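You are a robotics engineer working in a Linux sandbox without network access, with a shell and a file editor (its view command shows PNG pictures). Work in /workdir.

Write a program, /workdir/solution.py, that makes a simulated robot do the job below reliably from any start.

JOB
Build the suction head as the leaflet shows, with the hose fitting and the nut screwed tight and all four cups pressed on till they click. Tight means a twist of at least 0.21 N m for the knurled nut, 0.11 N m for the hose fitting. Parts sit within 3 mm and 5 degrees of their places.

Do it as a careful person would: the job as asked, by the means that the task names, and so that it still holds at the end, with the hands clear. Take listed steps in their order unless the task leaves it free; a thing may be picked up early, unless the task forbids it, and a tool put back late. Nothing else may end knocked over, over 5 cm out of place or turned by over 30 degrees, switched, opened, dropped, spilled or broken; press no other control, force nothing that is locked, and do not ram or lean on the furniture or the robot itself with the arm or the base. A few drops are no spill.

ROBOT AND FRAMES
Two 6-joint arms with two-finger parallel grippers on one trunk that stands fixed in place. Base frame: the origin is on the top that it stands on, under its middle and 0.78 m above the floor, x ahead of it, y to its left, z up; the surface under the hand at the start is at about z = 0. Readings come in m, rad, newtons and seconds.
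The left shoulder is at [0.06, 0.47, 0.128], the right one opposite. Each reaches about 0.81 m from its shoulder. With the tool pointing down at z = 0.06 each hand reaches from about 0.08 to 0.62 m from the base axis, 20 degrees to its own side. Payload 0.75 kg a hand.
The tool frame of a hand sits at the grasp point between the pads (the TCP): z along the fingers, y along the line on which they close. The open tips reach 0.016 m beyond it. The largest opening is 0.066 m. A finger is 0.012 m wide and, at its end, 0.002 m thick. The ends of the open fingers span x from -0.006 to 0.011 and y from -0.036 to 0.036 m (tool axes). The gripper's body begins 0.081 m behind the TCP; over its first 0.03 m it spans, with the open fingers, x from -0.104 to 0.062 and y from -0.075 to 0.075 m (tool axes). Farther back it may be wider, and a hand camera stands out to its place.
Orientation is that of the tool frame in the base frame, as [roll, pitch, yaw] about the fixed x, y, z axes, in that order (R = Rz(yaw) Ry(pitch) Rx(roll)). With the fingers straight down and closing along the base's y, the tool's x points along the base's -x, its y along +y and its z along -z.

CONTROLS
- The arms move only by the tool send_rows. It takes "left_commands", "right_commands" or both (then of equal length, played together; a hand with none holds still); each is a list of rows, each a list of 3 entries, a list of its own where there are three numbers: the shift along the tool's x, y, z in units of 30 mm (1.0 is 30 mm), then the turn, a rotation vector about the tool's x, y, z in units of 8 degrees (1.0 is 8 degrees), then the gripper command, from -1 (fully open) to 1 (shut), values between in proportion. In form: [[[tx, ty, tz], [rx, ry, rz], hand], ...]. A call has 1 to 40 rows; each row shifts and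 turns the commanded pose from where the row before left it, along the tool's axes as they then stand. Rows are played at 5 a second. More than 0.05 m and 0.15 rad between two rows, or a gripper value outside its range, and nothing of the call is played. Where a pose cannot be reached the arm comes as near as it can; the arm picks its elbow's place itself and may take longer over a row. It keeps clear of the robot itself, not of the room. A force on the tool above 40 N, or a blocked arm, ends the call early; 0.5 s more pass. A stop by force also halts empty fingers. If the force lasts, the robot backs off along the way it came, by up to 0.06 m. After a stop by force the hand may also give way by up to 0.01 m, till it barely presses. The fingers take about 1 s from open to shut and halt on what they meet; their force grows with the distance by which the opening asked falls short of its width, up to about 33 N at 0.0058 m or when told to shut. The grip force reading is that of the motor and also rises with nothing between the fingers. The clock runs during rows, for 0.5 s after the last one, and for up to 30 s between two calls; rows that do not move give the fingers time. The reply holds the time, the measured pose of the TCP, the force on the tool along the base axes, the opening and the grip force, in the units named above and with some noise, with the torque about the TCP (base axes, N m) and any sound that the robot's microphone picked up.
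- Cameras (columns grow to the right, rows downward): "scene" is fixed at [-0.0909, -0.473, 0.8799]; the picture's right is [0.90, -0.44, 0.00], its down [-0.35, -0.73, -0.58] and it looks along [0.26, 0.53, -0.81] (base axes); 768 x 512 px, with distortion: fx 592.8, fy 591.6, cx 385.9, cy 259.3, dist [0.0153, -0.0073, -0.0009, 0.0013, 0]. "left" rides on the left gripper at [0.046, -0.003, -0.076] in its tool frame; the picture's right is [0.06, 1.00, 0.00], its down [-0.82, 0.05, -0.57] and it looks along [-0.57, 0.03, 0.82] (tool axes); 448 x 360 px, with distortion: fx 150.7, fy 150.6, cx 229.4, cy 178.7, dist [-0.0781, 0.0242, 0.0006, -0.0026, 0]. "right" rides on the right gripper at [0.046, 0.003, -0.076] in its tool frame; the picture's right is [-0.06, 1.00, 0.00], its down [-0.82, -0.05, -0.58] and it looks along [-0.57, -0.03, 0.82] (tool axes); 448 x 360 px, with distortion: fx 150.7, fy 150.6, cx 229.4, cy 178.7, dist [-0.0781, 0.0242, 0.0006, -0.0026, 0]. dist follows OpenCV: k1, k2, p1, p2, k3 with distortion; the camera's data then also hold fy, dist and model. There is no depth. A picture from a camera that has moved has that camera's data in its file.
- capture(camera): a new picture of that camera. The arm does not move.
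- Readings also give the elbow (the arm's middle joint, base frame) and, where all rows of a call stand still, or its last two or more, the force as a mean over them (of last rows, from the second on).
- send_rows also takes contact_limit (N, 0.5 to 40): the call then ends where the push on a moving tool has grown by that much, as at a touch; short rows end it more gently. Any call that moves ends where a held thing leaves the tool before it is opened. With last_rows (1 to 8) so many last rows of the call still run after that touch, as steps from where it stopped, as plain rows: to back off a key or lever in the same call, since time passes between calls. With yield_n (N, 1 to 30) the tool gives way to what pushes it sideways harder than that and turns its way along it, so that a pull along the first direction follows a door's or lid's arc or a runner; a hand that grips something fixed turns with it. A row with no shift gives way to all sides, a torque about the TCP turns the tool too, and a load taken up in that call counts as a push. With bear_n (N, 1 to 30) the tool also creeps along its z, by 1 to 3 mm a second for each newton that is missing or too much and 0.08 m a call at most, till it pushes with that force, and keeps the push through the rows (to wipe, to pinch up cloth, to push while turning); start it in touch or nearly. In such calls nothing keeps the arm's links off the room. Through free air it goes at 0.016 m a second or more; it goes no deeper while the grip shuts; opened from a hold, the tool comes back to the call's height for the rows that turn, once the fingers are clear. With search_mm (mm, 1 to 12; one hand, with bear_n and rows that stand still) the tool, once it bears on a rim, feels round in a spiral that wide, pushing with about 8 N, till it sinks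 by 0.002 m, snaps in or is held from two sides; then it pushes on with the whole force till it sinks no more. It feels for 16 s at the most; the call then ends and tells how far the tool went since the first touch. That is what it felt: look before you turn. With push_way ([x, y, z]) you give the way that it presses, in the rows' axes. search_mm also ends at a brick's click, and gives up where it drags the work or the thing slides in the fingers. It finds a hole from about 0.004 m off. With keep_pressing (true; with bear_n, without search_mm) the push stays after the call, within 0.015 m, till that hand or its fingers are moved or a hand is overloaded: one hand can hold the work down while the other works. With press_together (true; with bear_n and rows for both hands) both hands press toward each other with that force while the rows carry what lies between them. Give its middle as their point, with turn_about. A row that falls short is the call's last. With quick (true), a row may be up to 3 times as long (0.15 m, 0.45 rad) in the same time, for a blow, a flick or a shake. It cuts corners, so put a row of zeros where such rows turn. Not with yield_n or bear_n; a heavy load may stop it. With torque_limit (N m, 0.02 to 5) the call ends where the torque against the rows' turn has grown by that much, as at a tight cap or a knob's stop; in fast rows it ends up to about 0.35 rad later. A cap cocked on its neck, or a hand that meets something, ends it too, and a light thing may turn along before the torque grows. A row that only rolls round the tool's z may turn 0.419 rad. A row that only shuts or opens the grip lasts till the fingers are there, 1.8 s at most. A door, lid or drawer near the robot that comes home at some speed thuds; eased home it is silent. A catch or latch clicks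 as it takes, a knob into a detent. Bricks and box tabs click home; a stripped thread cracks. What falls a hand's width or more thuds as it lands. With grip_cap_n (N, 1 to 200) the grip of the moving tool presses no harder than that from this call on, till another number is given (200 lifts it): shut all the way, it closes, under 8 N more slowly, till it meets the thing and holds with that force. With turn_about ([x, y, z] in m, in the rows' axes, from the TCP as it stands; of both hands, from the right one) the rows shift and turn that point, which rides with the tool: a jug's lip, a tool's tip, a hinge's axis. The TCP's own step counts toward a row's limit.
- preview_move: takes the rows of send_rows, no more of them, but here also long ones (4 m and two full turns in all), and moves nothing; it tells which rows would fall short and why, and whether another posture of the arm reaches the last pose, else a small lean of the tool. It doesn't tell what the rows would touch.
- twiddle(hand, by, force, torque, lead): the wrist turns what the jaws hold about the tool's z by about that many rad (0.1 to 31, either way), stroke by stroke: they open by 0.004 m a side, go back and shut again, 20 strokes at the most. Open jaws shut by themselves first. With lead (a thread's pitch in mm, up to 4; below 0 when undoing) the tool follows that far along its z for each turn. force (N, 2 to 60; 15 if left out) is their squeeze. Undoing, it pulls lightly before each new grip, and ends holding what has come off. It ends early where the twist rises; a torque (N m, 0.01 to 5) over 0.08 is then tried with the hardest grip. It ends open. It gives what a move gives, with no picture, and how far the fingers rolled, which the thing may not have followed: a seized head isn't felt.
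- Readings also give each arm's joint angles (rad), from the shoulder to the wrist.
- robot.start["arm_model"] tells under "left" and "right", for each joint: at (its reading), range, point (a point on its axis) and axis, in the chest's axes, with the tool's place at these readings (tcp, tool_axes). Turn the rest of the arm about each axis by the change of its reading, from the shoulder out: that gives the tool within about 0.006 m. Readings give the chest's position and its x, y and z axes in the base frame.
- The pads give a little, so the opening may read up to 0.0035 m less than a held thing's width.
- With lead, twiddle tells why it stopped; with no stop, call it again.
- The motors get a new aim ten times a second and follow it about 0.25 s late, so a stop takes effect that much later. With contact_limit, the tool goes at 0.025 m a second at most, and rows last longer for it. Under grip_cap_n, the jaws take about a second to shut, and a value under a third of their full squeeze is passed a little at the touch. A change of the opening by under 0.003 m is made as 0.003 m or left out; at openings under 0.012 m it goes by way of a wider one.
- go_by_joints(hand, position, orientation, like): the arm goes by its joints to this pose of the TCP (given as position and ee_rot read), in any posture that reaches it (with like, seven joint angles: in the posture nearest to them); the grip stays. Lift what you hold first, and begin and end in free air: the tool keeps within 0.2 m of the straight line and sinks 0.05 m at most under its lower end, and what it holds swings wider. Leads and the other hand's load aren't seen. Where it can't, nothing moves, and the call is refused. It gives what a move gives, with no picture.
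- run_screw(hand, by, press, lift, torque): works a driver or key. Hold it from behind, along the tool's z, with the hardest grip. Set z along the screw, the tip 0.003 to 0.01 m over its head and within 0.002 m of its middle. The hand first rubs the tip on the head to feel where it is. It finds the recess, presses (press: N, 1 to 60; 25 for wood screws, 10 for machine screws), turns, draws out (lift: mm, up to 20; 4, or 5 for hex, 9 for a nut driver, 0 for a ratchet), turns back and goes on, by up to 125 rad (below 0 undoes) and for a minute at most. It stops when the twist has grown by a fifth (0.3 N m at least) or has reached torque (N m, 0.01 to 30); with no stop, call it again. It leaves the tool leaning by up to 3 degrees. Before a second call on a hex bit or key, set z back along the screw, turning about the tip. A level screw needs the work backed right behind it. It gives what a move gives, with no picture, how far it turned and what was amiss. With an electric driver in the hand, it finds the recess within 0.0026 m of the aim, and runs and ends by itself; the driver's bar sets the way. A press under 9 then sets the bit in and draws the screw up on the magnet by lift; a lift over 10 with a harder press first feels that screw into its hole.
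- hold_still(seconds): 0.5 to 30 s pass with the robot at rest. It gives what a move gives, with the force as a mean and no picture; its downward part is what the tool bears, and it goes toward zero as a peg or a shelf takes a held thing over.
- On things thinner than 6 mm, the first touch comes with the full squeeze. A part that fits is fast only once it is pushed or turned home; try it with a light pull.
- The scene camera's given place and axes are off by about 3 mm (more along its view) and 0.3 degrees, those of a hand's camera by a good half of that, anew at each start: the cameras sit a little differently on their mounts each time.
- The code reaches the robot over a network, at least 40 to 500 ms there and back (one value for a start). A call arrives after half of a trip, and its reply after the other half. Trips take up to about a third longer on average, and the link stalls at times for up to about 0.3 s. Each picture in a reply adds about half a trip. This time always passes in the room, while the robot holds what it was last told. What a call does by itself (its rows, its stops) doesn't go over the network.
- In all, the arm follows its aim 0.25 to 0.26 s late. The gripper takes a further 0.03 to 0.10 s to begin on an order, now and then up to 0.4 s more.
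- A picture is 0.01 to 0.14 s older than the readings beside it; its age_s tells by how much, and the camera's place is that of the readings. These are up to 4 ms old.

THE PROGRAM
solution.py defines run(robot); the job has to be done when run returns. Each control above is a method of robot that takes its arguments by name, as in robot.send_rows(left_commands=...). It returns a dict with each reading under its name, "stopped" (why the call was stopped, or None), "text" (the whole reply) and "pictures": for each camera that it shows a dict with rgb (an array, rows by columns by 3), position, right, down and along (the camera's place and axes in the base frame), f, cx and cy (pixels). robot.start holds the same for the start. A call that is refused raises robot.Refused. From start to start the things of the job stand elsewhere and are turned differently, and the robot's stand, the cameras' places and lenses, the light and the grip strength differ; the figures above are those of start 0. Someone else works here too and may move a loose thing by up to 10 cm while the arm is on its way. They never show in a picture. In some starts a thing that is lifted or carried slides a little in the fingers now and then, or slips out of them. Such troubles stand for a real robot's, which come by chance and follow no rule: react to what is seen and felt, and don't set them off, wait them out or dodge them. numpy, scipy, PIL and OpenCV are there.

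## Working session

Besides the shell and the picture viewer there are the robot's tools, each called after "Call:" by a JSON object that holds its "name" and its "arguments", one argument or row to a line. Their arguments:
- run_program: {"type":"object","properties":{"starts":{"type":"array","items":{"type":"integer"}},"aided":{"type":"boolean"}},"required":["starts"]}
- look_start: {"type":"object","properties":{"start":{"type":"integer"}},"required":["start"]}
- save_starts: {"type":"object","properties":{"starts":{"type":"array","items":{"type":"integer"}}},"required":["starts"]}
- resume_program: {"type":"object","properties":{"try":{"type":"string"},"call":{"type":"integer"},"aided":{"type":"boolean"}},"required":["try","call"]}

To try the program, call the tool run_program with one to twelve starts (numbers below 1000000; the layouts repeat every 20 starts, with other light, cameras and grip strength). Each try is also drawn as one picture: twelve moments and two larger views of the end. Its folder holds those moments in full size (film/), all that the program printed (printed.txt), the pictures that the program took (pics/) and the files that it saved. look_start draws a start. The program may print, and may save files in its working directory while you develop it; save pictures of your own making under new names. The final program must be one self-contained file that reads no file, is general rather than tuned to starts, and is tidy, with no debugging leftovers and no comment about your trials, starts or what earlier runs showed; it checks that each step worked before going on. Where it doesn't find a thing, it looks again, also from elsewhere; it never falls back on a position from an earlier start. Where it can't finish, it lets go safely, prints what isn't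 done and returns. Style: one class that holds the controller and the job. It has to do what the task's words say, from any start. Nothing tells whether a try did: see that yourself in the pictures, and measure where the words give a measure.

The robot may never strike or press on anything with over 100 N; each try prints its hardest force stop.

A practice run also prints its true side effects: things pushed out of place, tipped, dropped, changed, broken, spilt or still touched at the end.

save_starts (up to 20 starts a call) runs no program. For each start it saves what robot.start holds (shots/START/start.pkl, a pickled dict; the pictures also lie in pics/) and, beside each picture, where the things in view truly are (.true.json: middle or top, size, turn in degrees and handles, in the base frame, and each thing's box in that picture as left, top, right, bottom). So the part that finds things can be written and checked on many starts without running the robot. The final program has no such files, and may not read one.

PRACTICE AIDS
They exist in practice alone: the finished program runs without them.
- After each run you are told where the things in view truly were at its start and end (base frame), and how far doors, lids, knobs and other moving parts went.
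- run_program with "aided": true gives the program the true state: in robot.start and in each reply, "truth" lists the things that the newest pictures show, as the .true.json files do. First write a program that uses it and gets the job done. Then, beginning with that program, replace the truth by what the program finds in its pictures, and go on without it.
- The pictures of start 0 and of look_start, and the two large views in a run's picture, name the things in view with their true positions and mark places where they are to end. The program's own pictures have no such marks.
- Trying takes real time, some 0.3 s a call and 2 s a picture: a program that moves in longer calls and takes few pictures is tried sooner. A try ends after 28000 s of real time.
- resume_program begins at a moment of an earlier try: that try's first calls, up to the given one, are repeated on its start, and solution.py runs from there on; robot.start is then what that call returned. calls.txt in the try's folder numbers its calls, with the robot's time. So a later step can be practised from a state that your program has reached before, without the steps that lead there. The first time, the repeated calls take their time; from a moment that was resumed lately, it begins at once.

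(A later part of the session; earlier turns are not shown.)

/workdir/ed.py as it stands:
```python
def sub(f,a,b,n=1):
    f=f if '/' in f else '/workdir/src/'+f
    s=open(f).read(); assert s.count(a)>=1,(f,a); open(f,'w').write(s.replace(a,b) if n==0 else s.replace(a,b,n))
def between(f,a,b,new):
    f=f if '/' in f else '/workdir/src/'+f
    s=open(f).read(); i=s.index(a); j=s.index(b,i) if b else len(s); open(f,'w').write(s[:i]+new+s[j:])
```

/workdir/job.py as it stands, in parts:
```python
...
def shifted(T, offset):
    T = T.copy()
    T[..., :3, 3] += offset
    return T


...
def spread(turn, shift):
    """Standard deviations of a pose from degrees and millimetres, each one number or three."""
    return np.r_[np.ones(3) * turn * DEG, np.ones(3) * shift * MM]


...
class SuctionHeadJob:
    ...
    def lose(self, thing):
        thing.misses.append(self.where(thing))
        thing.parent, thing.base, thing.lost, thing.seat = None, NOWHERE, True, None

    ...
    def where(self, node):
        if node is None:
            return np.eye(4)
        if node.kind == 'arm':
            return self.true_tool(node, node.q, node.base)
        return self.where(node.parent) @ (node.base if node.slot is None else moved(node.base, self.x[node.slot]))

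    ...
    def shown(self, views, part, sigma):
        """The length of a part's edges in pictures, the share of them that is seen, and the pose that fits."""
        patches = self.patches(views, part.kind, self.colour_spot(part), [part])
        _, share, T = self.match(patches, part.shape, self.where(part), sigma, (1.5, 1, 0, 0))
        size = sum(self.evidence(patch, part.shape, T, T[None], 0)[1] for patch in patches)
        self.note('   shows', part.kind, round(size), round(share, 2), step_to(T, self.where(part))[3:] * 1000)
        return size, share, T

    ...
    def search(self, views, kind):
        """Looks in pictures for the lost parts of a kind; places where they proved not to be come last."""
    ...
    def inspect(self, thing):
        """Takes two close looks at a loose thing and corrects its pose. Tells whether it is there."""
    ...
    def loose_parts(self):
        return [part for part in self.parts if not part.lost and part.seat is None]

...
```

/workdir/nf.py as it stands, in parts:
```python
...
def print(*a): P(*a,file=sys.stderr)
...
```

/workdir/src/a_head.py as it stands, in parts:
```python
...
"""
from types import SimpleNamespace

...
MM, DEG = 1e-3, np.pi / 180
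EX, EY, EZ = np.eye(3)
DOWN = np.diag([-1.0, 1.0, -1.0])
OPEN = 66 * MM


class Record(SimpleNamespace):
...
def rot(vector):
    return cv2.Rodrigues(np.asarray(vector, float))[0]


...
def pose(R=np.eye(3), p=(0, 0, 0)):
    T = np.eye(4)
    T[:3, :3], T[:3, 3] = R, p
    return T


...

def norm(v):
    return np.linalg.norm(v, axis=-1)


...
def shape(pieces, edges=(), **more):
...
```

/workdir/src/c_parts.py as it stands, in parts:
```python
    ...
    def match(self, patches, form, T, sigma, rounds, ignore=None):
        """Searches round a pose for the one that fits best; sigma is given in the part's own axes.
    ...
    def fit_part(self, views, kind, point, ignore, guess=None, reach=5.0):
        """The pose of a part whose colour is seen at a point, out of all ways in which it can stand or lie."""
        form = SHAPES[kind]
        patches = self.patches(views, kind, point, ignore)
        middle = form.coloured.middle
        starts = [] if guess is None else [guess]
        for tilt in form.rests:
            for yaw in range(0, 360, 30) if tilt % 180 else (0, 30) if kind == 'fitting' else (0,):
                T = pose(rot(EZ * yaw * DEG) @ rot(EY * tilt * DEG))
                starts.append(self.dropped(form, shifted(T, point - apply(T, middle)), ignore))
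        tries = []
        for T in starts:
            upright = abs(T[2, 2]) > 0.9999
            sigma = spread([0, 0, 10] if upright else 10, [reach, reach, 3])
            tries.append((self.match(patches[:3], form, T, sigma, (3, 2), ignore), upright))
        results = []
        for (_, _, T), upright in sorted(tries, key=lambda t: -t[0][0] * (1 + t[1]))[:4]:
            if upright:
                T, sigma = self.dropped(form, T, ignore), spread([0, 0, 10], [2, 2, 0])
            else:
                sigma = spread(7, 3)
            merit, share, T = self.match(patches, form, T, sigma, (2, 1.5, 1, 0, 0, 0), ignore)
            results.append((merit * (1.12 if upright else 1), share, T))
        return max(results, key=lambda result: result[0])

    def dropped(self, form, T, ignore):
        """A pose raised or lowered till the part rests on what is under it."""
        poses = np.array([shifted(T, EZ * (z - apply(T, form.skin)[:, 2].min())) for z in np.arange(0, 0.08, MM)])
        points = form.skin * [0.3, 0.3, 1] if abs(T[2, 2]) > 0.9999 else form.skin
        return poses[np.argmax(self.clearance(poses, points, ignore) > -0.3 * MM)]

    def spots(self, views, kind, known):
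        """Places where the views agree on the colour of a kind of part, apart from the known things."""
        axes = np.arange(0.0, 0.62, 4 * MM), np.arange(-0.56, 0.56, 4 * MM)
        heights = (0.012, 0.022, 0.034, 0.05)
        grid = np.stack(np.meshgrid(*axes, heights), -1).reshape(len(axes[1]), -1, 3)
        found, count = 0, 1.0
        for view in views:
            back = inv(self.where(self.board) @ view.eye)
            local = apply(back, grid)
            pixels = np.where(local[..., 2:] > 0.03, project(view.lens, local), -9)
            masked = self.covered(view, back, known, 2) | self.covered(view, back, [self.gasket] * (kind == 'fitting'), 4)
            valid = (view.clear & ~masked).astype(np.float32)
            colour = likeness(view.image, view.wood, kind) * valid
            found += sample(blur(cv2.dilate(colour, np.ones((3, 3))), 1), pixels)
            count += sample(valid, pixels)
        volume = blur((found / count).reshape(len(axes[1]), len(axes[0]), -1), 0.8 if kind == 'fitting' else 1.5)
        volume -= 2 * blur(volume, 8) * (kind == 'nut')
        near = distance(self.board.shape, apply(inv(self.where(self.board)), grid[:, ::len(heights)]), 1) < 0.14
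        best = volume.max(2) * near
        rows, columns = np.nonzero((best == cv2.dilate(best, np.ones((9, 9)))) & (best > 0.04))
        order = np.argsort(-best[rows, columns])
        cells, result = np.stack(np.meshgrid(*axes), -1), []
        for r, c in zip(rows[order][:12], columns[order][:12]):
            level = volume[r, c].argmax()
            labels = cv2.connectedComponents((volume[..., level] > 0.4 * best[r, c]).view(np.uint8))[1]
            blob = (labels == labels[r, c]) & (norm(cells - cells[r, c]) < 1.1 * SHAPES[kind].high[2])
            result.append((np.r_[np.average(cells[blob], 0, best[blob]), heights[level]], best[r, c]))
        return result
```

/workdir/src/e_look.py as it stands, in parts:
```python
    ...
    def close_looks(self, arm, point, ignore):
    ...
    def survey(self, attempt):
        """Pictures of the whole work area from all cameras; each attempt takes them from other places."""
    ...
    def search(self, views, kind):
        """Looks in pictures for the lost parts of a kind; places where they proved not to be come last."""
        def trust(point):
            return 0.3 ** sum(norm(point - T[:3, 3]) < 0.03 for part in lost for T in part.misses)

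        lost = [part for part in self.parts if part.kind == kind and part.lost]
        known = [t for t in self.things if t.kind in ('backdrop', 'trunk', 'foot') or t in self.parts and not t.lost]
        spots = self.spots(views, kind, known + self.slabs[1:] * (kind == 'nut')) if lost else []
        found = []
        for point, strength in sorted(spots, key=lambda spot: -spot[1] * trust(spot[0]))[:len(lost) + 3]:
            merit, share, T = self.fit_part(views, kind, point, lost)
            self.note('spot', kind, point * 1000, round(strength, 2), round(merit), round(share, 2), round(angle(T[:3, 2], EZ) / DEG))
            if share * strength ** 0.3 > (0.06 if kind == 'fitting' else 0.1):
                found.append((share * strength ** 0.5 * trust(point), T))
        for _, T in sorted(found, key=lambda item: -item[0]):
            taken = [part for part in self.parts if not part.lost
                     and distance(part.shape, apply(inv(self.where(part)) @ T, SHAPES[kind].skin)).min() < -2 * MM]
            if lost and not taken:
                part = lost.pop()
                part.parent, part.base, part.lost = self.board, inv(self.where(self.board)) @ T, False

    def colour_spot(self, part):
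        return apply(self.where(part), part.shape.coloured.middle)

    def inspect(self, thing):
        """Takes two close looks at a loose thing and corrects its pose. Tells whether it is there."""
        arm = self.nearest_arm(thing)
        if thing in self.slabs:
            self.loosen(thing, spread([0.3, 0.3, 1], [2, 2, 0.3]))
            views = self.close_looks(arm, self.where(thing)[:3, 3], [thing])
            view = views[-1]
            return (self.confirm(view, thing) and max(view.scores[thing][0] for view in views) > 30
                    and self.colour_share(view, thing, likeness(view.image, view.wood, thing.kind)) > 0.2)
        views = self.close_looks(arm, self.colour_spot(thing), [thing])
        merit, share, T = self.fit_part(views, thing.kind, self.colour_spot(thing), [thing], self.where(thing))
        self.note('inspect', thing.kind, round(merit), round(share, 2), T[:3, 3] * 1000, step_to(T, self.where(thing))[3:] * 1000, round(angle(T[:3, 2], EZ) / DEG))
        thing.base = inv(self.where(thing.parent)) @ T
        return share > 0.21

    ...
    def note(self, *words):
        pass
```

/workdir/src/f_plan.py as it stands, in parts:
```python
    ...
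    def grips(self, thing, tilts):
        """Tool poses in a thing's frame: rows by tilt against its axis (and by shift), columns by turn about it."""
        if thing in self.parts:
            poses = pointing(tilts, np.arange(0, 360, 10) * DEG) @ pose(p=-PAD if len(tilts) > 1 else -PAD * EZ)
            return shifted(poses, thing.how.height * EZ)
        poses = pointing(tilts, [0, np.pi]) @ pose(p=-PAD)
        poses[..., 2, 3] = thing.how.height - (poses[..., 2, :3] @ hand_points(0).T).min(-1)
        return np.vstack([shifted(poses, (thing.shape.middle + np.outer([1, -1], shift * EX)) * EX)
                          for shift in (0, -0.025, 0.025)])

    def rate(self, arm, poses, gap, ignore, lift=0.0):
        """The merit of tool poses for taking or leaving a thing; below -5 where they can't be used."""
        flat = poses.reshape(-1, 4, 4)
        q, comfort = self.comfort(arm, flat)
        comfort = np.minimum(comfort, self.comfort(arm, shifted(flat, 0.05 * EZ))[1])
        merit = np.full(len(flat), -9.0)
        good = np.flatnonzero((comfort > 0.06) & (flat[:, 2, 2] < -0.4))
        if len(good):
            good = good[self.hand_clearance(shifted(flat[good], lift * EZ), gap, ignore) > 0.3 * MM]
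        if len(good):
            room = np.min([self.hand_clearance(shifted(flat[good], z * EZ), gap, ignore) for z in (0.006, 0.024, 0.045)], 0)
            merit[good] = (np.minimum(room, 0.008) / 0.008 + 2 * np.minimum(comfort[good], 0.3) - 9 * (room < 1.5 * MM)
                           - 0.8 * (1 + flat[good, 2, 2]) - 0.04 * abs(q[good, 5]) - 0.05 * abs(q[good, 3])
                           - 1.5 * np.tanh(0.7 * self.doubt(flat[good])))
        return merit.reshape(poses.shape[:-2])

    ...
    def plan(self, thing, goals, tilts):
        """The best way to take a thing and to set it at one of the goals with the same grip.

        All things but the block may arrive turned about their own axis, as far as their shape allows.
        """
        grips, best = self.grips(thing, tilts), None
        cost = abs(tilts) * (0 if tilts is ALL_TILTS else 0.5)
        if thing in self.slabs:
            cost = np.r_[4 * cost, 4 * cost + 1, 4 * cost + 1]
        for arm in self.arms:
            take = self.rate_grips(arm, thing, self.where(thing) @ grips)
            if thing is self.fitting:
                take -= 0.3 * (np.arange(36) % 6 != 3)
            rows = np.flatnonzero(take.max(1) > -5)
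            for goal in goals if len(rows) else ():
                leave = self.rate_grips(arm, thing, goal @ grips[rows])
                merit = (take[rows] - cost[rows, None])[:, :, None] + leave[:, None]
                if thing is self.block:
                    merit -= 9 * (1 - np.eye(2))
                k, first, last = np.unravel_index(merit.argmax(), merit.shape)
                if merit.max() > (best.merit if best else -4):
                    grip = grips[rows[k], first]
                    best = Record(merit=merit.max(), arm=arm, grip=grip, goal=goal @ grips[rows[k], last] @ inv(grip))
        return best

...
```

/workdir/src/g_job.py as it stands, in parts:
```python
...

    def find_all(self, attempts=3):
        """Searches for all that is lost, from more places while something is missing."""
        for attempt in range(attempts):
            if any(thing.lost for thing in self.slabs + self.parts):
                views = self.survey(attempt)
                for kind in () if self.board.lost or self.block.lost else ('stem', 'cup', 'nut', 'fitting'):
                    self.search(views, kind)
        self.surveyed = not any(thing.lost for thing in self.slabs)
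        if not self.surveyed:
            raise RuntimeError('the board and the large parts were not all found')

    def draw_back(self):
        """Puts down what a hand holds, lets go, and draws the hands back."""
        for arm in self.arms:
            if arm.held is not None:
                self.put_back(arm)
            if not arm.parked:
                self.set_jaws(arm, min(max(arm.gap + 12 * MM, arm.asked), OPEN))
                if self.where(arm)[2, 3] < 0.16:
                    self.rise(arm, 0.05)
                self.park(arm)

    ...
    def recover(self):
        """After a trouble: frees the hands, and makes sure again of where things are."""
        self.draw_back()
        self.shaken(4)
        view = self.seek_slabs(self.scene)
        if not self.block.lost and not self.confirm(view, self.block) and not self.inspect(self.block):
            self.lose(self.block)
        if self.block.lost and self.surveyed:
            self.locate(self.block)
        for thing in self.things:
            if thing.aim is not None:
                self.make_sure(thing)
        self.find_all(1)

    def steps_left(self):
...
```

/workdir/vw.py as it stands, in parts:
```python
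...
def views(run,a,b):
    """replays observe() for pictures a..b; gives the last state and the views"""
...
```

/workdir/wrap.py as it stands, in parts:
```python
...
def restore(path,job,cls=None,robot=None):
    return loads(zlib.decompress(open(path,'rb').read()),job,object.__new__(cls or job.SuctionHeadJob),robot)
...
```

```bash
cd /workdir && cat vw.py h7.py ed.py tr.py; cat wrap.py; ls runs | tail -30; du -sh runs; df -h /workdir | tail -1
```

```text
import sys,glob,re,job,wrap,numpy as np,os
from job import *
np.set_printoptions(precision=2,suppress=True,linewidth=200)
def pairs(run):
    pics=[p for p in sorted(glob.glob(f'runs/{run}/pics/*.png'),key=lambda p:int(os.path.basename(p).split('_')[0])) if '/000_' not in p]
    st=sorted(glob.glob(f'runs/{run}/st/[0-9]*_*.pkl'),key=lambda p:int(os.path.basename(p).split('_')[0]))
    return [(int(os.path.basename(f).split('_')[0]),f,p) for f,p in zip(st,pics)]
def views(run,a,b):
    """replays observe() for pictures a..b; gives the last state and the views"""
    out=[]
    for n,f,p in pairs(run):
        if not a<=n<=b: continue
        cam=re.search(r'_(\w+)\.pkl',os.path.basename(f)).group(1); assert cam in p,(f,p)
        J=wrap.restore(f,job); c=J.scene if cam=='scene' else [x for x in J.arms if x.name==cam][0].camera
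        J.snap=lambda c:J.make_view(c,cv2.imread(p)[...,::-1].copy()); v=J.seek_slabs(c); v.n=n; out.append(v)
    return J,out
def crop(J,v,point,half=30,k=4,kind=None,things=()):
    C=J.where(J.board)@v.eye; loc=apply(inv(C),point); px=project(v.lens,loc)
    if loc[2]<.02 or not within(v.free,px[None])[0]: return None
    im=(v.image[...,::-1]*255).astype(np.uint8); M=np.array([[k,0,k*(half-px[0])],[0,k,k*(half-px[1])]],float)
    out=cv2.warpAffine(im,M,(2*half*k,2*half*k),flags=cv2.INTER_CUBIC)
    for t in things:
        T=J.where(t) if not isinstance(t,tuple) else t[1]; f=t.shape if not isinstance(t,tuple) else t[0]
        pts=outline(f,apply(inv(T),C[:3,3]))[0] if hasattr(f,'profile') else f.edges[:,:3]
        for q in project(v.lens,apply(inv(C)@T,pts)): cv2.circle(out,tuple(int(x) for x in M@[*q,1]),1,(255,0,255),-1)
    cv2.putText(out,str(v.n),(3,14),0,.5,(0,255,0),1)
    if kind:
        l=cv2.warpAffine((likeness(v.image,v.wood,kind)*255).astype(np.uint8),M,out.shape[:2]); out=np.vstack([out,cv2.cvtColor(l,8)])
    return out
def row(ims,n=8):
    ims=[i for i in ims if i is not None][:n]; return np.hstack(ims+[ims[0]*0]*(n-len(ims)))
import os; os.environ['OPENBLAS_NUM_THREADS']='1'
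import sys,vw,job,cv2,numpy as np,re
from job import *
kind=sys.argv[1]
for run in sys.argv[2:]:
    ns=[int(re.match(r'\[(\d+)',l).group(1)) for l in open(f'runs/{run}/log.txt') if 'inspect '+kind in l][:3]
    out=[]
    for n in ns:
        J,V=vw.views(run,n-2,n); t=[p for p in J.parts if p.kind==kind][0]; res={}
        rests=t.shape.rests
        m,s,T=J.fit_part(V,kind,J.colour_spot(t),[t],J.where(t))
        T2=T@pose(p=t.shape.middle)@pose(rot(EY*np.pi))@pose(p=-t.shape.middle)
        P=J.patches(V,kind,apply(T,t.shape.middle),[t]); m2,s2,_=J.match(P,t.shape,T2,spread(3,2),(2,1.5,1,0,0,0),[t])
        out.append(f'{n}: tilt {angle(T[:3,2],EZ)/DEG:.0f} m {m:.0f}/{m2:.0f} s {s:.2f}/{s2:.2f}')
    print(run[-7:],' | '.join(out),flush=True)
def sub(f,a,b,n=1):
    f=f if '/' in f else '/workdir/src/'+f
    s=open(f).read(); assert s.count(a)>=1,(f,a); open(f,'w').write(s.replace(a,b) if n==0 else s.replace(a,b,n))
def between(f,a,b,new):
    f=f if '/' in f else '/workdir/src/'+f
    s=open(f).read(); i=s.index(a); j=s.index(b,i) if b else len(s); open(f,'w').write(s[:i]+new+s[j:])
import sys,glob,re
for d in sorted(glob.glob(f'/workdir/runs/{sys.argv[1]}_start*')):
    out=[];step=''
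    for l in open(d+'/log.txt'):
        m=re.match(r'\[(\d+) \d+s\] +(.*)',l)
        if not m: continue
        n,t=m.groups()
        if t.startswith('STEP') and 'recover' not in t: step=t[5:].split(' cpu')[0]
        if re.match('TROUBLE|RETRY|CRASH|REFUSED',t) or 'crack' in t or 'thud' in t:
            t=t.replace('TROUBLE ','').replace('send_rows ','')[:60]
            if out and out[-1][1]==(step,t): out[-1][2]+=1
            else: out.append([n,(step,t),1])
    print(d.split('/')[-1],'; '.join(f'{n} [{a.split()[-1]}] {b}'+(f' x{c}' if c>1 else '') for n,(a,b),c in out[:14]))
"""dev wrapper: logs calls, snapshots the job state at every picture"""
import sys,os,pickle,time,io,traceback,copy,zlib
sys.path.insert(0,'/workdir')
import numpy as np
np.set_printoptions(precision=1,suppress=True,linewidth=200)
class Proxy:
    def __init__(s,robot,n0=0):
        s._r=robot; s.start=robot.start; s.Refused=robot.Refused; s.n=n0; s.f=open('log.txt','w'); s.calls=[]; s.clock=0; s.last=robot.start; s.truth=None; s.truths={}
    def log(s,*a):
        print(f'[{s.n} {s.clock:.0f}s]',*a,file=s.f,flush=True)
    def __getattr__(s,k):
        fn=getattr(s._r,k)
        def call(**kw):
            try: r=fn(**kw)
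            except s.Refused as e: s.log('REFUSED',k,e); raise
            s.n+=1; s.clock=r.get('clock',s.clock)
            if 'clock' in r: s.last=r
            if r.get('truth'): s.truth=r['truth']; s.truths[s.n]=r['truth']
            s.calls.append((s.n,k,kw,{a:b for a,b in r.items() if a!='pictures'}))
            extra={a:b for a,b in r.items() if a not in s.start and a not in('pictures','taken','truth') and 'mean force' not in a and 'joints allow' not in a and 'allow a turn' not in a and 'stops so far' not in a}
            extra={a:b for a,b in extra.items() if not a.startswith('stopped in')}
            if r.get('stopped') or extra: s.log('  ',k,(r.get('stopped') or '').split(';')[0],extra or '')
            return r
        return call
def dumps(J,job):
    b=io.BytesIO(); p=pickle.Pickler(b); ids={id(v):k for k,v in job.SHAPES.items()}; ids[id(J.robot)]='robot'
    p.persistent_id=lambda o:ids.get(id(o)); p.dump({k:v for k,v in J.__dict__.items() if k not in('views',)}); return b.getvalue()
def loads(data,job,J,robot=None):
    u=pickle.Unpickler(io.BytesIO(data)); u.persistent_load=lambda k:robot if k=='robot' else job.SHAPES[k]
    J.__dict__.update(u.load()); J.views=[]
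    for t in J.things:
        for k,v in dict(guess=(.3,None),attempts=0).items(): t.__dict__.setdefault(k,v)
    for a in J.arms: a.__dict__.setdefault('pace',1.0)
    return J
def snapshot(J,job,name):
    os.makedirs('st',exist_ok=True); open(f'st/{name}.pkl','wb').write(zlib.compress(dumps(J,job),1))
def restore(path,job,cls=None,robot=None):
    return loads(zlib.decompress(open(path,'rb').read()),job,object.__new__(cls or job.SuctionHeadJob),robot)
def dev_class(job):
    class Dev(job.SuctionHeadJob):
        def snap(s,camera):
            snapshot(s,job,'%03d_%s'%(s.robot.n+1,camera.name)); return super().snap(camera)
        def note(s,*a): s.robot.log(*[round(float(x),2) if isinstance(x,(float,np.floating)) and abs(x)>.1 else x for x in a])
        def mark(s,name):
            s.read(s.robot.hold_still(seconds=.5)); snapshot(s,job,'step%03d'%s.robot.n); s.robot.log('STEP',name,'cpu',round(time.process_time()))
        def view_load(s,arm,*others):
            v=super().view_load(arm,*others); t=s.robot.truth
            if t and arm.held is not None:
                th=arm.held; c=job.apply(s.where(th),(th.shape.low+th.shape.high)/2)
                name=dict(stem='cup stem',cup='bellows cup',nut='knurled nut',fitting='hose fitting',gasket='fibre gasket',plate='clamp plate',block='manifold block')[th.kind]
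                cand=[x for x in t if x['name']==name]
                if cand:
                    x=min(cand,key=lambda x:np.linalg.norm(x['centre']-c)); R=s.where(arm)[:3,:3]
                    b=[y for y in t if y['name']=='suction kit board']
                    d0=np.array(b[0]['centre'])-job.apply(s.where(s.board),np.array([0,0,.0115])) if b else 0
                    s.robot.log('   truth',th.kind,((x['centre']-c-d0)@R*1000).round(1),'tilt',x['tilt'],'est',round(job.angle(s.where(th)[:3,2],job.EZ)/job.DEG))
            return v
    return Dev
def finish(R):
    pickle.dump((R.start,R.calls),open('calls.pkl','wb')); pickle.dump(R.truths,open('truths.pkl','wb')); R.log('cpu',round(time.process_time()))
034_start85
034_start87
034_start88
034_start92
034_start96
034_start97
035_start97
036_start97
037_start97
038_start100
038_start101
038_start103
038_start105
038_start107
038_start108
038_start110
038_start116
038_start118
039_start108
039_start121
039_start122
039_start123
039_start124
039_start125
039_start127
039_start129
039_start131
039_start133
039_start136
039_start138
4.3G	runs
/dev/vda        252G  6.4G   75G   8% /
```

```bash
cd /workdir && cat dry.py; cat lg.py; ls runs/039_start131 runs/039_start131/st | head -80
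```

```text
"""kinematic dry run of the whole job logic (no pictures, no physics)"""
import os; os.environ['OPENBLAS_NUM_THREADS']='1'
import sys,pickle,json,time,numpy as np,job,traceback
from job import *
cv2.setNumThreads(1)
np.set_printoptions(precision=0,suppress=True,linewidth=200)
class Rob:
    Refused=KeyError
    def __init__(s,k): s.start=pickle.load(open(f'/workdir/shots/{k}/start.pkl','rb'))
class Dry(SuctionHeadJob):
    def note(s,*a):
        if a[0] in('move','drag','TROUBLE','route','SLIP','HIT','fetch'): s.log.append(' '.join(str(round(float(x),1) if isinstance(x,float) else x) for x in a))
    def mark(s,n): s.step=n
    def command_for(s,arm,q,push=0): return forward(arm,q)[0]
    def sync(s,arm): arm.command=arm.base; arm.synced=True
    def correct(s,arm,e): pass
    def send(s,arm,cmds,**o):
        arm.offset=np.zeros(6)
        if arm.held is not None and s.slip is not None and len(cmds)>2:
            s.slip-=1
            if s.slip<0:
                s.slip=None; T=cmds[s.rng.integers(len(cmds))]; arm.command=arm.base=T; arm.q=inverse(arm,T); s.fall(arm)
        T=cmds[-1]; q=inverse(arm,T)
        if np.isnan(q).any(): T,q=arm.base,arm.q
        arm.command=arm.base=T; arm.q=q
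        if arm.held is None: arm.gap=arm.asked
        return {'cut':False,'stopped':None,arm.name+'_force':np.zeros(3)}
    def fall(s,arm):
        t=arm.held; arm.held=None; T=s.where(t); t.parent=s.board; t.aim=None
        if t.slot is not None: s.x[t.slot]=0
        s.scatter(t,apply(T,t.shape.middle),T); s.note('SLIP',t.kind,s.where(t)[:3,3]*1000,s.where(t)[:3,2]*10); raise RuntimeError('slip')
    def scatter(s,t,c,T=None,roll=0.06):
        for k in range(400):
            if t in s.slabs: R=rot(EZ*(np.arctan2(T[1,0],T[0,0])+s.rng.normal()*.08))
            else: R=rot(EZ*s.rng.uniform(0,7))@rot(EY*DEG*s.rng.choice(dict(stem=[92],cup=[0,73,73,180],nut=[0,90],fitting=[0,90,90,180])[t.kind]))
            P=s.dropped(t.shape,pose(R,c+np.r_[s.rng.normal(size=2)*(.005+k*.0002),0])@pose(p=-t.shape.middle),[t])
            sk=apply(P,t.shape.skin); z=sk[:,2].min()
            if t in s.slabs:
                g=np.array([(x,y,t.shape.low[2]) for x in np.linspace(t.shape.low[0],t.shape.high[0],50) for y in np.linspace(t.shape.low[1],t.shape.high[1],6)])
                if (z<.0075 or z<.016 and k>5) and s.clearance(shifted(P,EZ*.0015)[None],g,[t])[0]>0: break
            elif z<.0075:
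                if s.clearance(P[None],t.shape.skin,[t])[0]>-.001 and s.clearance(shifted(P,EZ*.002)[None],np.outer(np.linspace(0,1,19),t.shape.high*EZ),[t])[0]>.003: break
        d=rot(EZ*s.rng.uniform(0,7))[0]*MM
        for k in range(int(s.rng.uniform(0,roll)/MM) if t in s.parts else 0):
            if s.clearance(shifted(P,d+EZ*.0015)[None],t.shape.skin,[t])[0]<0: break
            P=shifted(P,d)
        t.base=inv(s.where(s.board))@s.dropped(t.shape,P,[t]); t.lost=False
    def observe(s,c,v=None): return None
    def check(s,*a): pass
    def view_load(s,*a): pass
    def confirm(s,*a): return True
    def seek_slabs(s,c): pass
    def inspect(s,t):
        s.close_looks(s.nearest_arm(t),s.where(t)[:3,3] if t in s.slabs else s.colour_spot(t),[t]); return True
    def glide(s,arm,T,rows=5,**o): arm.offset=np.zeros(6); return super().glide(arm,T,rows)
    def shut(s,arm,t): arm.asked=0; arm.gap=t.how.gaps.mean()
    def sink(s,arm,goal,depth,entry): s.glide(arm,shifted(goal(),EZ*depth)); return 0
    def is_down(s,t): t.base=t.aim; s.x[t.slot]=0; return True
    def set_down(s,arm,T):
        t=arm.held; super().set_down(arm,T); t.base=inv(s.where(s.board))@T
    def tighten(s,p):
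        way=s.plan(p,[s.where(p)],NO_TILT)
        if way is None: raise RuntimeError('cannot be reached')
        s.reach_round(way.arm,p,way.grip); lo,hi=s.roll_range(way.arm,p)
        if hi-lo<2: s.note('HIT roll range',hi-lo)
        p.fast=True; p.base=p.seat; s.rise(way.arm,.04)
    def press(s,cup):
        way=s.plan_touch(cup,NO_TILT)
        if way is None: raise RuntimeError('cup cannot be reached')
        s.touch(way.arm,cup,way.grip); s.rise(way.arm,.03); cup.fast=True
    def make_sure(s,t): t.aim=None
    def attempt(s,*a):
        r=super().attempt(*a)
        if r and r!='slip':
            s.fails+=1
            if s.fails>=4: raise StopIteration(r)
        return r
    def locate(s,t): s.current=t; super().locate(t)
    fails=0; current=None
def make(seed,mode):
    k=seed%20; J=Dry(Rob(k)); J.log=[]; J.rng=rng=np.random.default_rng(seed); J.slip=None
    tr=json.load(open(f'/workdir/shots/{k}/pics/000_scene.true.json'))['things']
    for c in('left','right'):
        more=json.load(open(f'/workdir/shots/{k}/pics/000_{c}.true.json'))['things']; tr+=[m for m in more if not any(m['centre']==t['centre'] for t in tr)]
    by=lambda n:[t for t in tr if t['name']==n]
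    b=dict(centre=np.array(by('clamp plate')[0]['centre'])-[.075,-.125,0] if by('clamp plate') else np.array(by('fibre gasket')[0]['centre'])-[.075,.125,0]); J.put(J.board,None,pose(p=[*b['centre'][:2],0]),np.zeros(6)); B=inv(J.where(J.board))
    for t,n in((J.block,'manifold block'),(J.gasket,'fibre gasket'),(J.plate,'clamp plate')):
        x=(by(n)+[dict(yaw=-90,tilt=0,centre=b['centre']*[1,1,0]+([.075,.125,.0155] if t is J.gasket else [.075,-.125,.018] if t is J.plate else [-.06,-.045,.037]))])[0]; R=rot(EZ*x['yaw']*DEG); c=np.array(x['centre'])
        T=pose(R,c)@pose(p=-t.shape.middle)
        if t is J.block and x['tilt']: T=shifted(T,EZ*.001); T[:3,:3]=rot(-EY*x['tilt']*DEG)@R
        J.put(t,J.board,B@T,spread(.1,.1))
    for n,ps in(('cup stem',J.stems),('bellows cup',J.cups),('knurled nut',[J.nut]),('hose fitting',[J.fitting])):
        xs=by(n)
        for i,p in enumerate(ps):
            p.parent=J.board
            if i<len(xs) and not(mode&1 and rng.random()<.5):
                x=xs[i]; R=rot(EZ*rng.uniform(0,7))@rot(EY*x['tilt']*DEG)
                p.base=B@J.dropped(p.shape,pose(R,x['centre'])@pose(p=-p.shape.middle),J.parts); p.lost=False
    for p in J.parts:
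        if p.lost:
            for _ in range(50):
                J.scatter(p,np.array([b['centre'][0]+rng.uniform(-.17,.06),rng.uniform(-.35,.35),0]),roll=0)
                if all(o is p or o.lost or J.gap_between(p,o.shape,J.where(o))>.02 for o in J.things if o is not J.board): break
    J.surveyed=True
    if mode&2: J.slip=None
    return J
def trial(seed,mode):
    J=make(seed,mode); t0=time.process_time(); take=J.take
    def tk(arm,t,g):
        if mode&2 and J.rng.random()<.25: J.slip=J.rng.integers(0,2)
        take(arm,t,g)
    J.take=tk
    import io,contextlib; o=io.StringIO()
    with contextlib.redirect_stdout(o):
        try: J.run()
        except StopIteration as e: print('Last',e)
        except Exception: print(traceback.format_exc())
    return J,o.getvalue().strip(),time.process_time()-t0
if __name__=='__main__':
    mode=int(sys.argv[1])
    for seed in eval(sys.argv[2]):
        J,out,t=trial(seed,mode)
        if 'built' not in out: import wrap; del J.take; open(f'v/dry{seed}.pkl','wb').write(wrap.dumps(J,job))
        if len(sys.argv)>3: print('\n'.join(J.log))
        tb=[l[8:] for l in J.log if l.startswith('TROUBLE') and l!='TROUBLE slip']
        cnt=lambda w:sum(l.startswith(w) for l in J.log)
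        print(seed,'ok' if 'built' in out else 'FAIL '+J.step+' '+out[-300:].split('Last')[-1],f'{t:.0f}s moves {cnt("move")} drags {cnt("drag")} routes {cnt("route")} slips {cnt("SLIP")}',{x:tb.count(x) for x in tb} or '',[l for l in J.log if 'HIT' in l] or '',flush=True)
import sys,re
run,a,b=sys.argv[1],int(sys.argv[2]),int(sys.argv[3]); pat=sys.argv[4] if len(sys.argv)>4 else ''
n=0
for l in open(f'/workdir/runs/{run}/log.txt'):
    m=re.match(r'\[(\d+) ',l)
    if m: k=int(m.group(1))
    if a<=k<=b and (re.search(pat,l) if pat else 'seen' not in l):
        n+=1
        if n<=90: print(l.rstrip()[:150])
runs/039_start131:
calls.pkl
calls.txt
film
film.png
job_used.py
log.txt
pics
printed.txt
solution.py
st
truths.pkl

runs/039_start131/st:
006_scene.pkl
008_left.pkl
010_left.pkl
012_left.pkl
014_left.pkl
016_left.pkl
019_right.pkl
021_right.pkl
023_right.pkl
025_right.pkl
027_right.pkl
031_left.pkl
033_left.pkl
037_right.pkl
039_right.pkl
041_right.pkl
044_right.pkl
050_right.pkl
053_right.pkl
056_right.pkl
064_right.pkl
066_right.pkl
068_right.pkl
071_right.pkl
077_right.pkl
080_right.pkl
083_right.pkl
091_right.pkl
093_right.pkl
095_right.pkl
098_right.pkl
1000_right.pkl
1003_right.pkl
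1006_right.pkl
1016_right.pkl
1019_right.pkl
1035_right.pkl
104_right.pkl
1050_left.pkl
1065_left.pkl
107_right.pkl
110_right.pkl
118_right.pkl
121_right.pkl
124_right.pkl
151_right.pkl
156_left.pkl
158_left.pkl
160_left.pkl
163_left.pkl
169_left.pkl
178_scene.pkl
180_left.pkl
182_left.pkl
184_scene.pkl
186_left.pkl
188_left.pkl
190_left.pkl
192_left.pkl
194_left.pkl
197_right.pkl
199_right.pkl
201_right.pkl
203_right.pkl
205_right.pkl
209_right.pkl
```

```bash
cd /workdir && cat > h8.py <<'E'
import os; os.environ['OPENBLAS_NUM_THREADS']='1'
import sys,vw,job,wrap,cv2,numpy as np,re,glob
from job import *
cv2.setNumThreads(1)
for run in sys.argv[1:]:
    steps=sorted(int(re.search(r'step(\d+)',f).group(1)) for f in glob.glob(f'runs/{run}/st/step*'))
    n=steps[1]
    J,V=vw.views(run,0,n)
    J2=wrap.restore(f'runs/{run}/st/step{n:03d}.pkl',job)
    out=[]
    for p in J2.loose_parts():
        size,share,T=J2.shown(V,p,spread(2,3))
        b=p.base; worst=0
        for d in ([.035,0,0],[0,.035,0],[-.035,0,0]):
            p.base=shifted(b,d); worst=max(worst,J2.shown(V,p,spread(2,3))[1])
        p.base=b
        out.append(f'{p.kind[0]} {size:.0f} {share:.2f}/{worst:.2f}')
    print(run,' | '.join(out),flush=True)
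E
(python3 h8.py 034_start85 034_start87 034_start88 034_start92 039_start121 039_start122 > /tmp/a.txt 2>&1 &  python3 h8.py 034_start96 034_start97 039_start123 039_start124 039_start125 039_start127 > /tmp/b.txt 2>&1; wait); cat /tmp/a.txt /tmp/b.txt
```

```text
034_start85 f 679 0.26/0.11 | n 731 0.64/0.09 | s 1069 0.41/0.06 | c 882 0.53/0.06 | s 674 0.52/0.05 | c 1038 0.57/0.04 | s 1233 0.49/0.05 | c 1076 0.61/0.09 | s 923 0.52/0.07 | c 824 0.64/0.02
034_start87 f 1145 0.33/0.02 | n 583 0.61/0.07 | s 1314 0.46/0.07 | c 977 0.50/0.07 | s 686 0.49/0.05 | c 751 0.50/0.08 | s 1127 0.46/0.03 | c 1021 0.62/0.03 | s 1123 0.55/0.02 | c 791 0.66/0.03
034_start88 f 929 0.27/0.06 | n 778 0.64/0.16 | s 1130 0.52/0.04 | c 796 0.60/0.06 | s 1037 0.48/0.02 | c 1009 0.62/0.05 | s 620 0.56/0.17 | c 945 0.60/0.02 | s 972 0.53/0.07 | c 561 0.67/0.03
034_start92 f 585 0.11/0.05 | n 472 0.59/0.13 | s 395 0.40/0.07 | c 838 0.43/0.07 | s 1204 0.46/0.06 | c 796 0.57/0.04 | s 905 0.52/0.00 | c 1112 0.64/0.03 | s 1099 0.51/0.10 | c 1188 0.67/0.06
039_start121 f 1244 0.40/0.02 | n 465 0.45/0.12 | s 688 0.47/0.10 | c 717 0.51/0.09 | s 1163 0.48/0.03 | c 635 0.63/0.05 | s 961 0.49/0.03 | c 846 0.61/0.07 | s 1554 0.56/0.05 | c 921 0.63/0.05
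039_start122 f 887 0.26/0.05 | n 685 0.52/0.07 | s 1773 0.39/0.14 | c 909 0.53/0.06 | s 1459 0.44/0.07 | c 793 0.59/0.07 | s 1026 0.53/0.02 | c 692 0.67/0.03 | s 973 0.65/0.13 | c 1095 0.74/0.03
034_start96 f 608 0.11/0.02 | n 489 0.55/0.05 | s 1113 0.43/0.07 | c 633 0.49/0.00 | s 689 0.51/0.01 | c 869 0.60/0.07 | s 955 0.51/0.03 | c 768 0.61/0.06 | s 881 0.58/0.01 | c 913 0.63/0.04
034_start97 f 779 0.39/0.03 | n 468 0.56/0.04 | s 1010 0.46/0.02 | c 897 0.53/0.08 | s 1144 0.54/0.07 | c 732 0.55/0.05 | s 1026 0.49/0.06 | c 802 0.68/0.07 | s 976 0.54/0.03 | c 1086 0.67/0.01
039_start123 f 820 0.45/0.07 | n 594 0.55/0.26 | s 1231 0.48/0.05 | c 325 0.61/0.12 | s 827 0.55/0.50 | c 523 0.64/0.10 | s 1188 0.56/0.25 | c 932 0.66/0.00 | s 1016 0.58/0.03 | c 1200 0.75/0.05
039_start124 f 840 0.28/0.05 | n 660 0.55/0.04 | s 1683 0.35/0.14 | c 531 0.60/0.07 | s 1177 0.46/0.07 | c 692 0.66/0.06 | s 294 0.55/0.16 | c 833 0.67/0.04 | s 1068 0.54/0.04 | c 1170 0.73/0.06
039_start125 f 401 0.25/0.09 | n 709 0.66/0.09 | s 1030 0.46/0.05 | c 821 0.66/0.07 | s 1345 0.56/0.05 | c 1028 0.70/0.03 | s 1003 0.55/0.07 | c 946 0.72/0.03 | s 699 0.59/0.05 | c 1188 0.71/0.10
039_start127 f 1128 0.30/0.03 | n 737 0.66/0.08 | s 1301 0.49/0.07 | c 761 0.48/0.09 | s 1139 0.52/0.02 | c 1023 0.63/0.04 | s 687 0.54/0.04 | c 976 0.56/0.07 | s 894 0.55/0.03 | c 792 0.71/0.02
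```

```bash
cd /workdir && cp -r src src_039 && cat > /tmp/e.py <<'E'
import sys; sys.path.insert(0,'/workdir')
from ed import *
between('c_parts.py',"        results = []\n        for (_, _, T), upright in sorted","    def dropped(",'''        results = [self.polish(patches, form, T, upright, ignore)
                   for (_, _, T), upright in sorted(tries, key=lambda t: -t[0][0] * (1 + t[1]))[:4]]
        if kind == 'nut':
            T = max(results, key=first)[2] @ pose(rot(EY * np.pi), 2 * form.middle)
            results.append(self.polish(patches, form, T, abs(T[2, 2]) > 0.9999, ignore))
        return max(results, key=first)

    def polish(self, patches, form, T, upright, ignore):
        """Fits a part closely. One that stands upright stays so, and is preferred a little."""
        sigma = spread([0, 0, 10], [2, 2, 0]) if upright else spread(7, 3)
        start = self.dropped(form, T, ignore) if upright else T
        merit, share, T = self.match(patches, form, start, sigma, (2, 1.5, 1, 0, 0, 0), ignore)
        return merit * (1.12 if upright else 1), share, T

''')
sub('c_parts.py','''    def spots(self, views, kind, known):
        """Places where the views agree on the colour of a kind of part, apart from the known things."""
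''','''    def spots(self, views, sought):
        """Places where the views agree on the colour of some parts of one kind, apart from the other things."""
        kind = sought[0].kind
        known = [thing for thing in self.things if thing not in sought and not thing.lost
                 and (thing not in self.slabs or kind == 'nut' and thing is not self.board)]
''')
sub('e_look.py','''        known = [t for t in self.things if t.kind in ('backdrop', 'trunk', 'foot') or t in self.parts and not t.lost]
        spots = self.spots(views, kind, known + self.slabs[1:] * (kind == 'nut')) if lost else []
''','''        spots = self.spots(views, lost) if lost else []
''')
between('e_look.py',"        views = self.close_looks(arm, self.colour_spot(thing), [thing])\n        merit","        self.note('inspect'",'''        spot = self.colour_spot(thing)
        views = self.close_looks(arm, spot, [thing])
        fits = [self.fit_part(views, thing.kind, spot, [thing], self.where(thing))]
        if fits[0][1] < 0.4:
            near = [point for point, _ in self.spots(views, [thing]) if norm((point - spot)[:2]) < 0.04]
            fits += [self.fit_part(views, thing.kind, point, [thing]) for point in near[:2]]
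        merit, share, T = max(fits, key=first)
        self.note('   fits', [(round(f[0]), round(float(f[1]), 2)) for f in fits]) if len(fits) > 1 else None
''')
sub('e_look.py',"return share > 0.21","return share > (0.28 if thing is self.nut else 0.21)")
sub('a_head.py','''def norm(v):''','''def first(items):
    return items[0]


def norm(v):''')
between('f_plan.py',"        return np.vstack([shifted(poses, (thing.shape.middle","    def rate(",'''        return np.vstack([shifted(poses, thing.shape.middle * EX + (np.outer([x, -x], EX) + z * EZ) * MM)
                          for x, z in [(0, 0), (-25, 0), (25, 0)] + [(0, 12)] * (thing is self.block)])

''')
sub('f_plan.py',"cost = np.r_[4 * cost, 4 * cost + 1, 4 * cost + 1]","cost = np.add.outer([0, 1, 1, 2], 4 * cost).ravel()")
between('g_job.py',"    def find_all(","    def draw_back(",'''    def take_stock(self, attempt):
        """Surveys the work area, and searches for all that is lost or no longer at its place."""
        views = self.survey(attempt)
        if not (self.board.lost or self.block.lost):
            for part in self.loose_parts():
                size, share, _ = self.shown(views, part, spread(2, 3))
                if size > 150 and share < (0.1 if part is self.fitting else 0.2):
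                    self.lose(part)
            for kind in ('stem', 'cup', 'nut', 'fitting'):
                self.search(views, kind)
        self.surveyed = not any(thing.lost for thing in self.slabs)

    def find_all(self):
        """Searches for all things, from more places while something is missing."""
        for attempt in range(3):
            if any(thing.lost for thing in self.slabs + self.parts):
                self.take_stock(attempt)
        if not self.surveyed:
            raise RuntimeError('the board and the large parts were not all found')

''')
sub('g_job.py',"        self.find_all(1)\n","        self.take_stock(len(self.bad_poses) - 1)\n")
E
python3 /tmp/e.py && grep -n "first" src/*.py | head -30; grep -n "lambda [a-z]*: -\?[a-z]*\[0\]" src/*.py; grep -h "inspect fitting" runs/03[49]*/log.txt | awk '{print $6}' | sort -n | tr '\n' ' '
```

```text
src/a_head.py:64:def first(items):
src/b_core.py:25:# The planes that bound the work area; the first is the table's top.
src/c_parts.py:5:        """The surroundings of a point in those views that show it, the nearest first."""
src/c_parts.py:91:            T = max(results, key=first)[2] @ pose(rot(EY * np.pi), 2 * form.middle)
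src/c_parts.py:93:        return max(results, key=first)
src/d_move.py:47:        for first in range(0, len(rows), 40):
src/d_move.py:48:            reply = self.read(self.robot.send_rows(**{arm.name + '_commands': rows[first:first + 40]}, **options))
src/e_look.py:180:        merit, share, T = max(fits, key=first)
src/f_plan.py:52:                k, first, last = np.unravel_index(merit.argmax(), merit.shape)
src/f_plan.py:54:                    grip = grips[rows[k], first]
src/f_plan.py:78:        """Upright poses on the board with room round them, the nearest to a point first; avoid is a shape and its pose."""
src/f_plan.py:233:        """Takes a thing to the first of some places on the board that it can be taken to. Tells whether it could."""
src/f_plan.py:234:        for first in range(0, len(goals), 4):
src/f_plan.py:235:            way = self.plan(thing, goals[first:first + 4], tilts)
src/f_plan.py:263:        """Level offsets by which a thing can slide freely to where it can be taken, the best first."""
src/g_job.py:15:        """Poses for the block on the board, the best first, each with the loose parts that are in its way."""
src/c_find.py:84:        merit, T, state = max(finds, key=lambda find: find[0])
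src/c_parts.py:89:                   for (_, _, T), upright in sorted(tries, key=lambda t: -t[0][0] * (1 + t[1]))[:4]]
src/e_look.py:155:        for _, T in sorted(found, key=lambda item: -item[0]):
src/f_plan.py:255:        return [T for _, T in sorted(rated, key=lambda item: -item[0])]
src/g_job.py:28:        return [place[1:] for place in sorted(places, key=lambda place: place[0])]
0.25 0.32 0.32 0.33 0.34 0.34 0.34 0.35 0.35 0.35 0.35 0.36 0.37 0.37 0.37 0.38 0.38 0.38 0.38 0.38 0.38 0.39 0.39 0.39 0.39 0.39 0.39 0.39 0.4 0.4 0.4 0.4 0.41 0.41 0.41 0.41 0.41 0.42 0.42 0.43 0.43 0.43 0.43 0.44 0.45 0.45 0.46 0.47 0.48 0.49 0.49 0.5 0.51 0.51 0.52 0.52 0.52 0.52 0.52 0.53 0.53 0.54 0.56 0.56 
```

```bash
cd /workdir && cat > /tmp/e.py <<'E'
import sys; sys.path.insert(0,'/workdir')
from ed import *
sub('a_head.py','''def first(items):
    return items[0]


''','')
sub('a_head.py',"from types import","from operator import itemgetter\nfrom types import")
sub('a_head.py',"OPEN = 66 * MM\n","OPEN = 66 * MM\nMERIT = itemgetter(0)\n")
sub('c_parts.py',"key=first","key=MERIT",0)
sub('e_look.py',"key=first","key=MERIT",0)
sub('c_find.py',"key=lambda find: find[0]","key=MERIT")
sub('e_look.py',"key=lambda item: -item[0]","key=MERIT, reverse=True")
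sub('f_plan.py',"key=lambda item: -item[0]","key=MERIT, reverse=True")
sub('g_job.py',"key=lambda place: place[0]","key=itemgetter(0)")
E
python3 /tmp/e.py && ./build.sh && cat > h9.py <<'E'
import os; os.environ['OPENBLAS_NUM_THREADS']='1'
import sys,vw,job,cv2,numpy as np,re,time
from job import *
cv2.setNumThreads(1)
kind=sys.argv[1]
for run in sys.argv[2:]:
    ls=[l for l in open(f'runs/{run}/log.txt') if 'inspect '+kind in l][:3]
    for l in ls:
        n=int(re.match(r'\[(\d+)',l).group(1))
        J,V=vw.views(run,n-2,n)
        at=np.array([float(x) for x in re.search(r'\] inspect \w+ \S+ \S+ \[(.*?)\]',l).group(1).split()])*MM
        t=min([p for p in J.parts if p.kind==kind],key=lambda p:norm(J.where(p)[:3,3]-at))
        J.close_looks=lambda *a:V; out=[]; J.note=lambda *a:out.append(' '.join(map(str,a))); t0=time.process_time()
        r=J.inspect(t)
        print(run[-7:],n,'OLD',' '.join(l.split()[4:6]),l.split()[-1],'NEW',r,re.sub(r'np.float64|\s+',' ',' '.join(out[::-1]))[:170],f'{time.process_time()-t0:.1f}s',flush=True)
E
(python3 h9.py nut 039_start123 039_start124 039_start133 039_start121 039_start127 039_start136 > /tmp/a.txt 2>&1 &  python3 h9.py fitting 034_start92 034_start96 039_start123 039_start124 039_start125 039_start127 > /tmp/b.txt 2>&1; wait); cat /tmp/a.txt /tmp/b.txt
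```

```text
tart123 553 OLD 94 0.33 88 NEW True inspect nut 204 0.48 [169.36 95.92 21.42] [ 3.82 -1.13 15.29] 90 1.3s
tart123 580 OLD 119 0.37 0 NEW True inspect nut 370 0.6 [274.27 169.48 26. ] [ 0.69 1.28 17.21] 180 1.3s
tart123 683 OLD 96 0.35 6 NEW True inspect nut 355 0.62 [228.65 4.14 74.26] [ 0.57 -0.81 20.69] 179 1.7s
tart124 439 OLD 33 0.22 96 NEW True inspect nut 149 0.47 [149.82 33.51 0. ] [-18.3 -1.4 -5.91] 0 fits [(59, 0.28), (149, 0.47)] 2.8s
tart124 451 OLD 143 0.46 0 NEW True inspect nut 154 0.48 [149.94 33.75 0. ] [ -4.55 2.9 -22.82] 0 1.4s
tart124 531 OLD 34 0.22 40 NEW False inspect nut 67 0.24 [178.08 -23.94 26. ] [ 6.75 11.28 18.34] 180 fits [(67, 0.24), (67, 0.24)] 2.7s
tart133 589 OLD 175 0.47 0 NEW True inspect nut 186 0.49 [290. 263.13 6.04] [-0.4 -0.31 -0.16] 0 1.0s
tart133 642 OLD 93 0.33 0 NEW True inspect nut 290 0.51 [366.52 134.59 26. ] [-1.3 0.51 17.11] 180 1.3s
tart133 812 OLD 54 0.26 13 NEW True inspect nut 276 0.48 [268.88 5.83 74. ] [ 0.5 0.08 20.34] 180 1.4s
tart121 451 OLD 163 0.48 7 NEW True inspect nut 154 0.46 [427.96 248.68 4.43] [-1.37 -0.88 -3.67] 5 1.1s
tart121 504 OLD 22 0.2 103 NEW False inspect nut 26 0.2 [ 235.86 -340.97 40.26] [ 3.49 20.11 6.09] 109 fits [(7, 0.16), (26, 0.2)] 2.8s
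tart121 532 OLD 58 0.26 1 NEW True inspect nut 139 0.39 [290.68 19.27 68.53] [-25.21 -2.49 18.66] 90 fits [(139, 0.39), (72, 0.29)] 3.1s
tart127 477 OLD 201 0.52 0 NEW True inspect nut 242 0.6 [289.7 225.73 6.02] [ 0.11 0.03 -0.23] 0 1.1s
tart127 530 OLD 203 0.55 0 NEW True inspect nut 235 0.6 [279.73 78.43 6. ] [-0.08 -0.2 -0. ] 0 1.3s
tart136 433 OLD 136 0.43 9 NEW True inspect nut 138 0.4 [279.1 248.78 6.03] [-0.62 -0.07 -0.14] 0 1.2s
tart136 481 OLD 208 0.57 3 NEW True inspect nut 215 0.57 [323.59 199.17 5.71] [-2.22 0.38 -1.35] 2 1.1s
tart136 509 OLD -24 0.1 95 NEW False inspect nut -38 0.06 [374.82 -53.33 20.62] [16.03 -2.81 14.77] 86 1.4s
start92 66 OLD 164 0.32 91 NEW True inspect fitting 164 0.32 [ 344.32 -395.88 16.59] [-2.49 1.55 -0.71] 91 fits [(164, 0.32), (160, 0.32)] 1.8s
start92 93 OLD 360 0.52 1 NEW True inspect fitting 360 0.52 [ 310.83 -334.16 6.07] [ 0.71 -0.94 0.3 ] 1 1.0s
start96 38 OLD 175 0.35 87 NEW True inspect fitting 175 0.35 [ 481.03 -294.17 11.49] [ 0.95 -2.2 1.26] 87 fits [(175, 0.35), (124, 0.3)] 2.1s
start96 84 OLD 182 0.36 92 NEW True inspect fitting 185 0.37 [ 482.58 -298.45 12.45] [-29.63 -42.13 6.18] 92 fits [(182, 0.36), (185, 0.37)] 2.0s
start96 111 OLD 219 0.41 90 NEW True inspect fitting 219 0.41 [ 287.51 -270.37 16.67] [0.34 6.08 0.33] 90 1.1s
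tart123 39 OLD 201 0.38 89 NEW True inspect fitting 201 0.38 [ 368.34 -235.17 16.25] [0.63 1.14 0.86] 89 fits [(201, 0.38), (196, 0.37)] 2.1s
tart123 57 OLD 174 0.35 90 NEW True inspect fitting 174 0.35 [ 367.68 -235.64 16.22] [-0.14 -0.94 0. ] 90 fits [(174, 0.35), (173, 0.35)] 2.1s
tart123 84 OLD 358 0.52 0 NEW True inspect fitting 358 0.52 [ 229.45 -220.06 6.03] [1.29 0.46 0.3 ] 0 1.0s
tart124 38 OLD 239 0.4 91 NEW True inspect fitting 240 0.4 [ 396.21 -292.67 17.46] [-0.21 0.51 1.21] 91 fits [(239, 0.4), (240, 0.4)] 2.0s
tart124 65 OLD 248 0.41 0 NEW True inspect fitting 248 0.41 [ 296.76 -197.28 6. ] [ 0.06 -0.46 1.38] 0 0.9s
tart125 72 OLD 189 0.38 89 NEW True inspect fitting 194 0.38 [ 440.32 -375.64 17.63] [-0.61 2.54 -1.24] 90 fits [(189, 0.38), (194, 0.38)] 1.8s
tart125 99 OLD 352 0.52 0 NEW True inspect fitting 352 0.52 [ 303.22 -322.54 6.04] [-0.38 -1.01 -1.95] 0 1.0s
tart125 151 OLD 216 0.37 91 NEW True inspect fitting 217 0.37 [ 320.44 -187.23 17.64] [-0.2 -0.4 0.76] 92 fits [(216, 0.37), (217, 0.37)] 2.4s
tart127 38 OLD 218 0.4 92 NEW True inspect fitting 219 0.4 [ 229.76 -133.48 17.49] [-0.59 0.01 -0.47] 92 fits [(219, 0.4), (214, 0.4)] 2.1s
tart127 95 OLD 255 0.43 0 NEW True inspect fitting 255 0.43 [ 292.52 -222.44 6. ] [ 0.71 1.44 -0.06] 0 0.9s
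```

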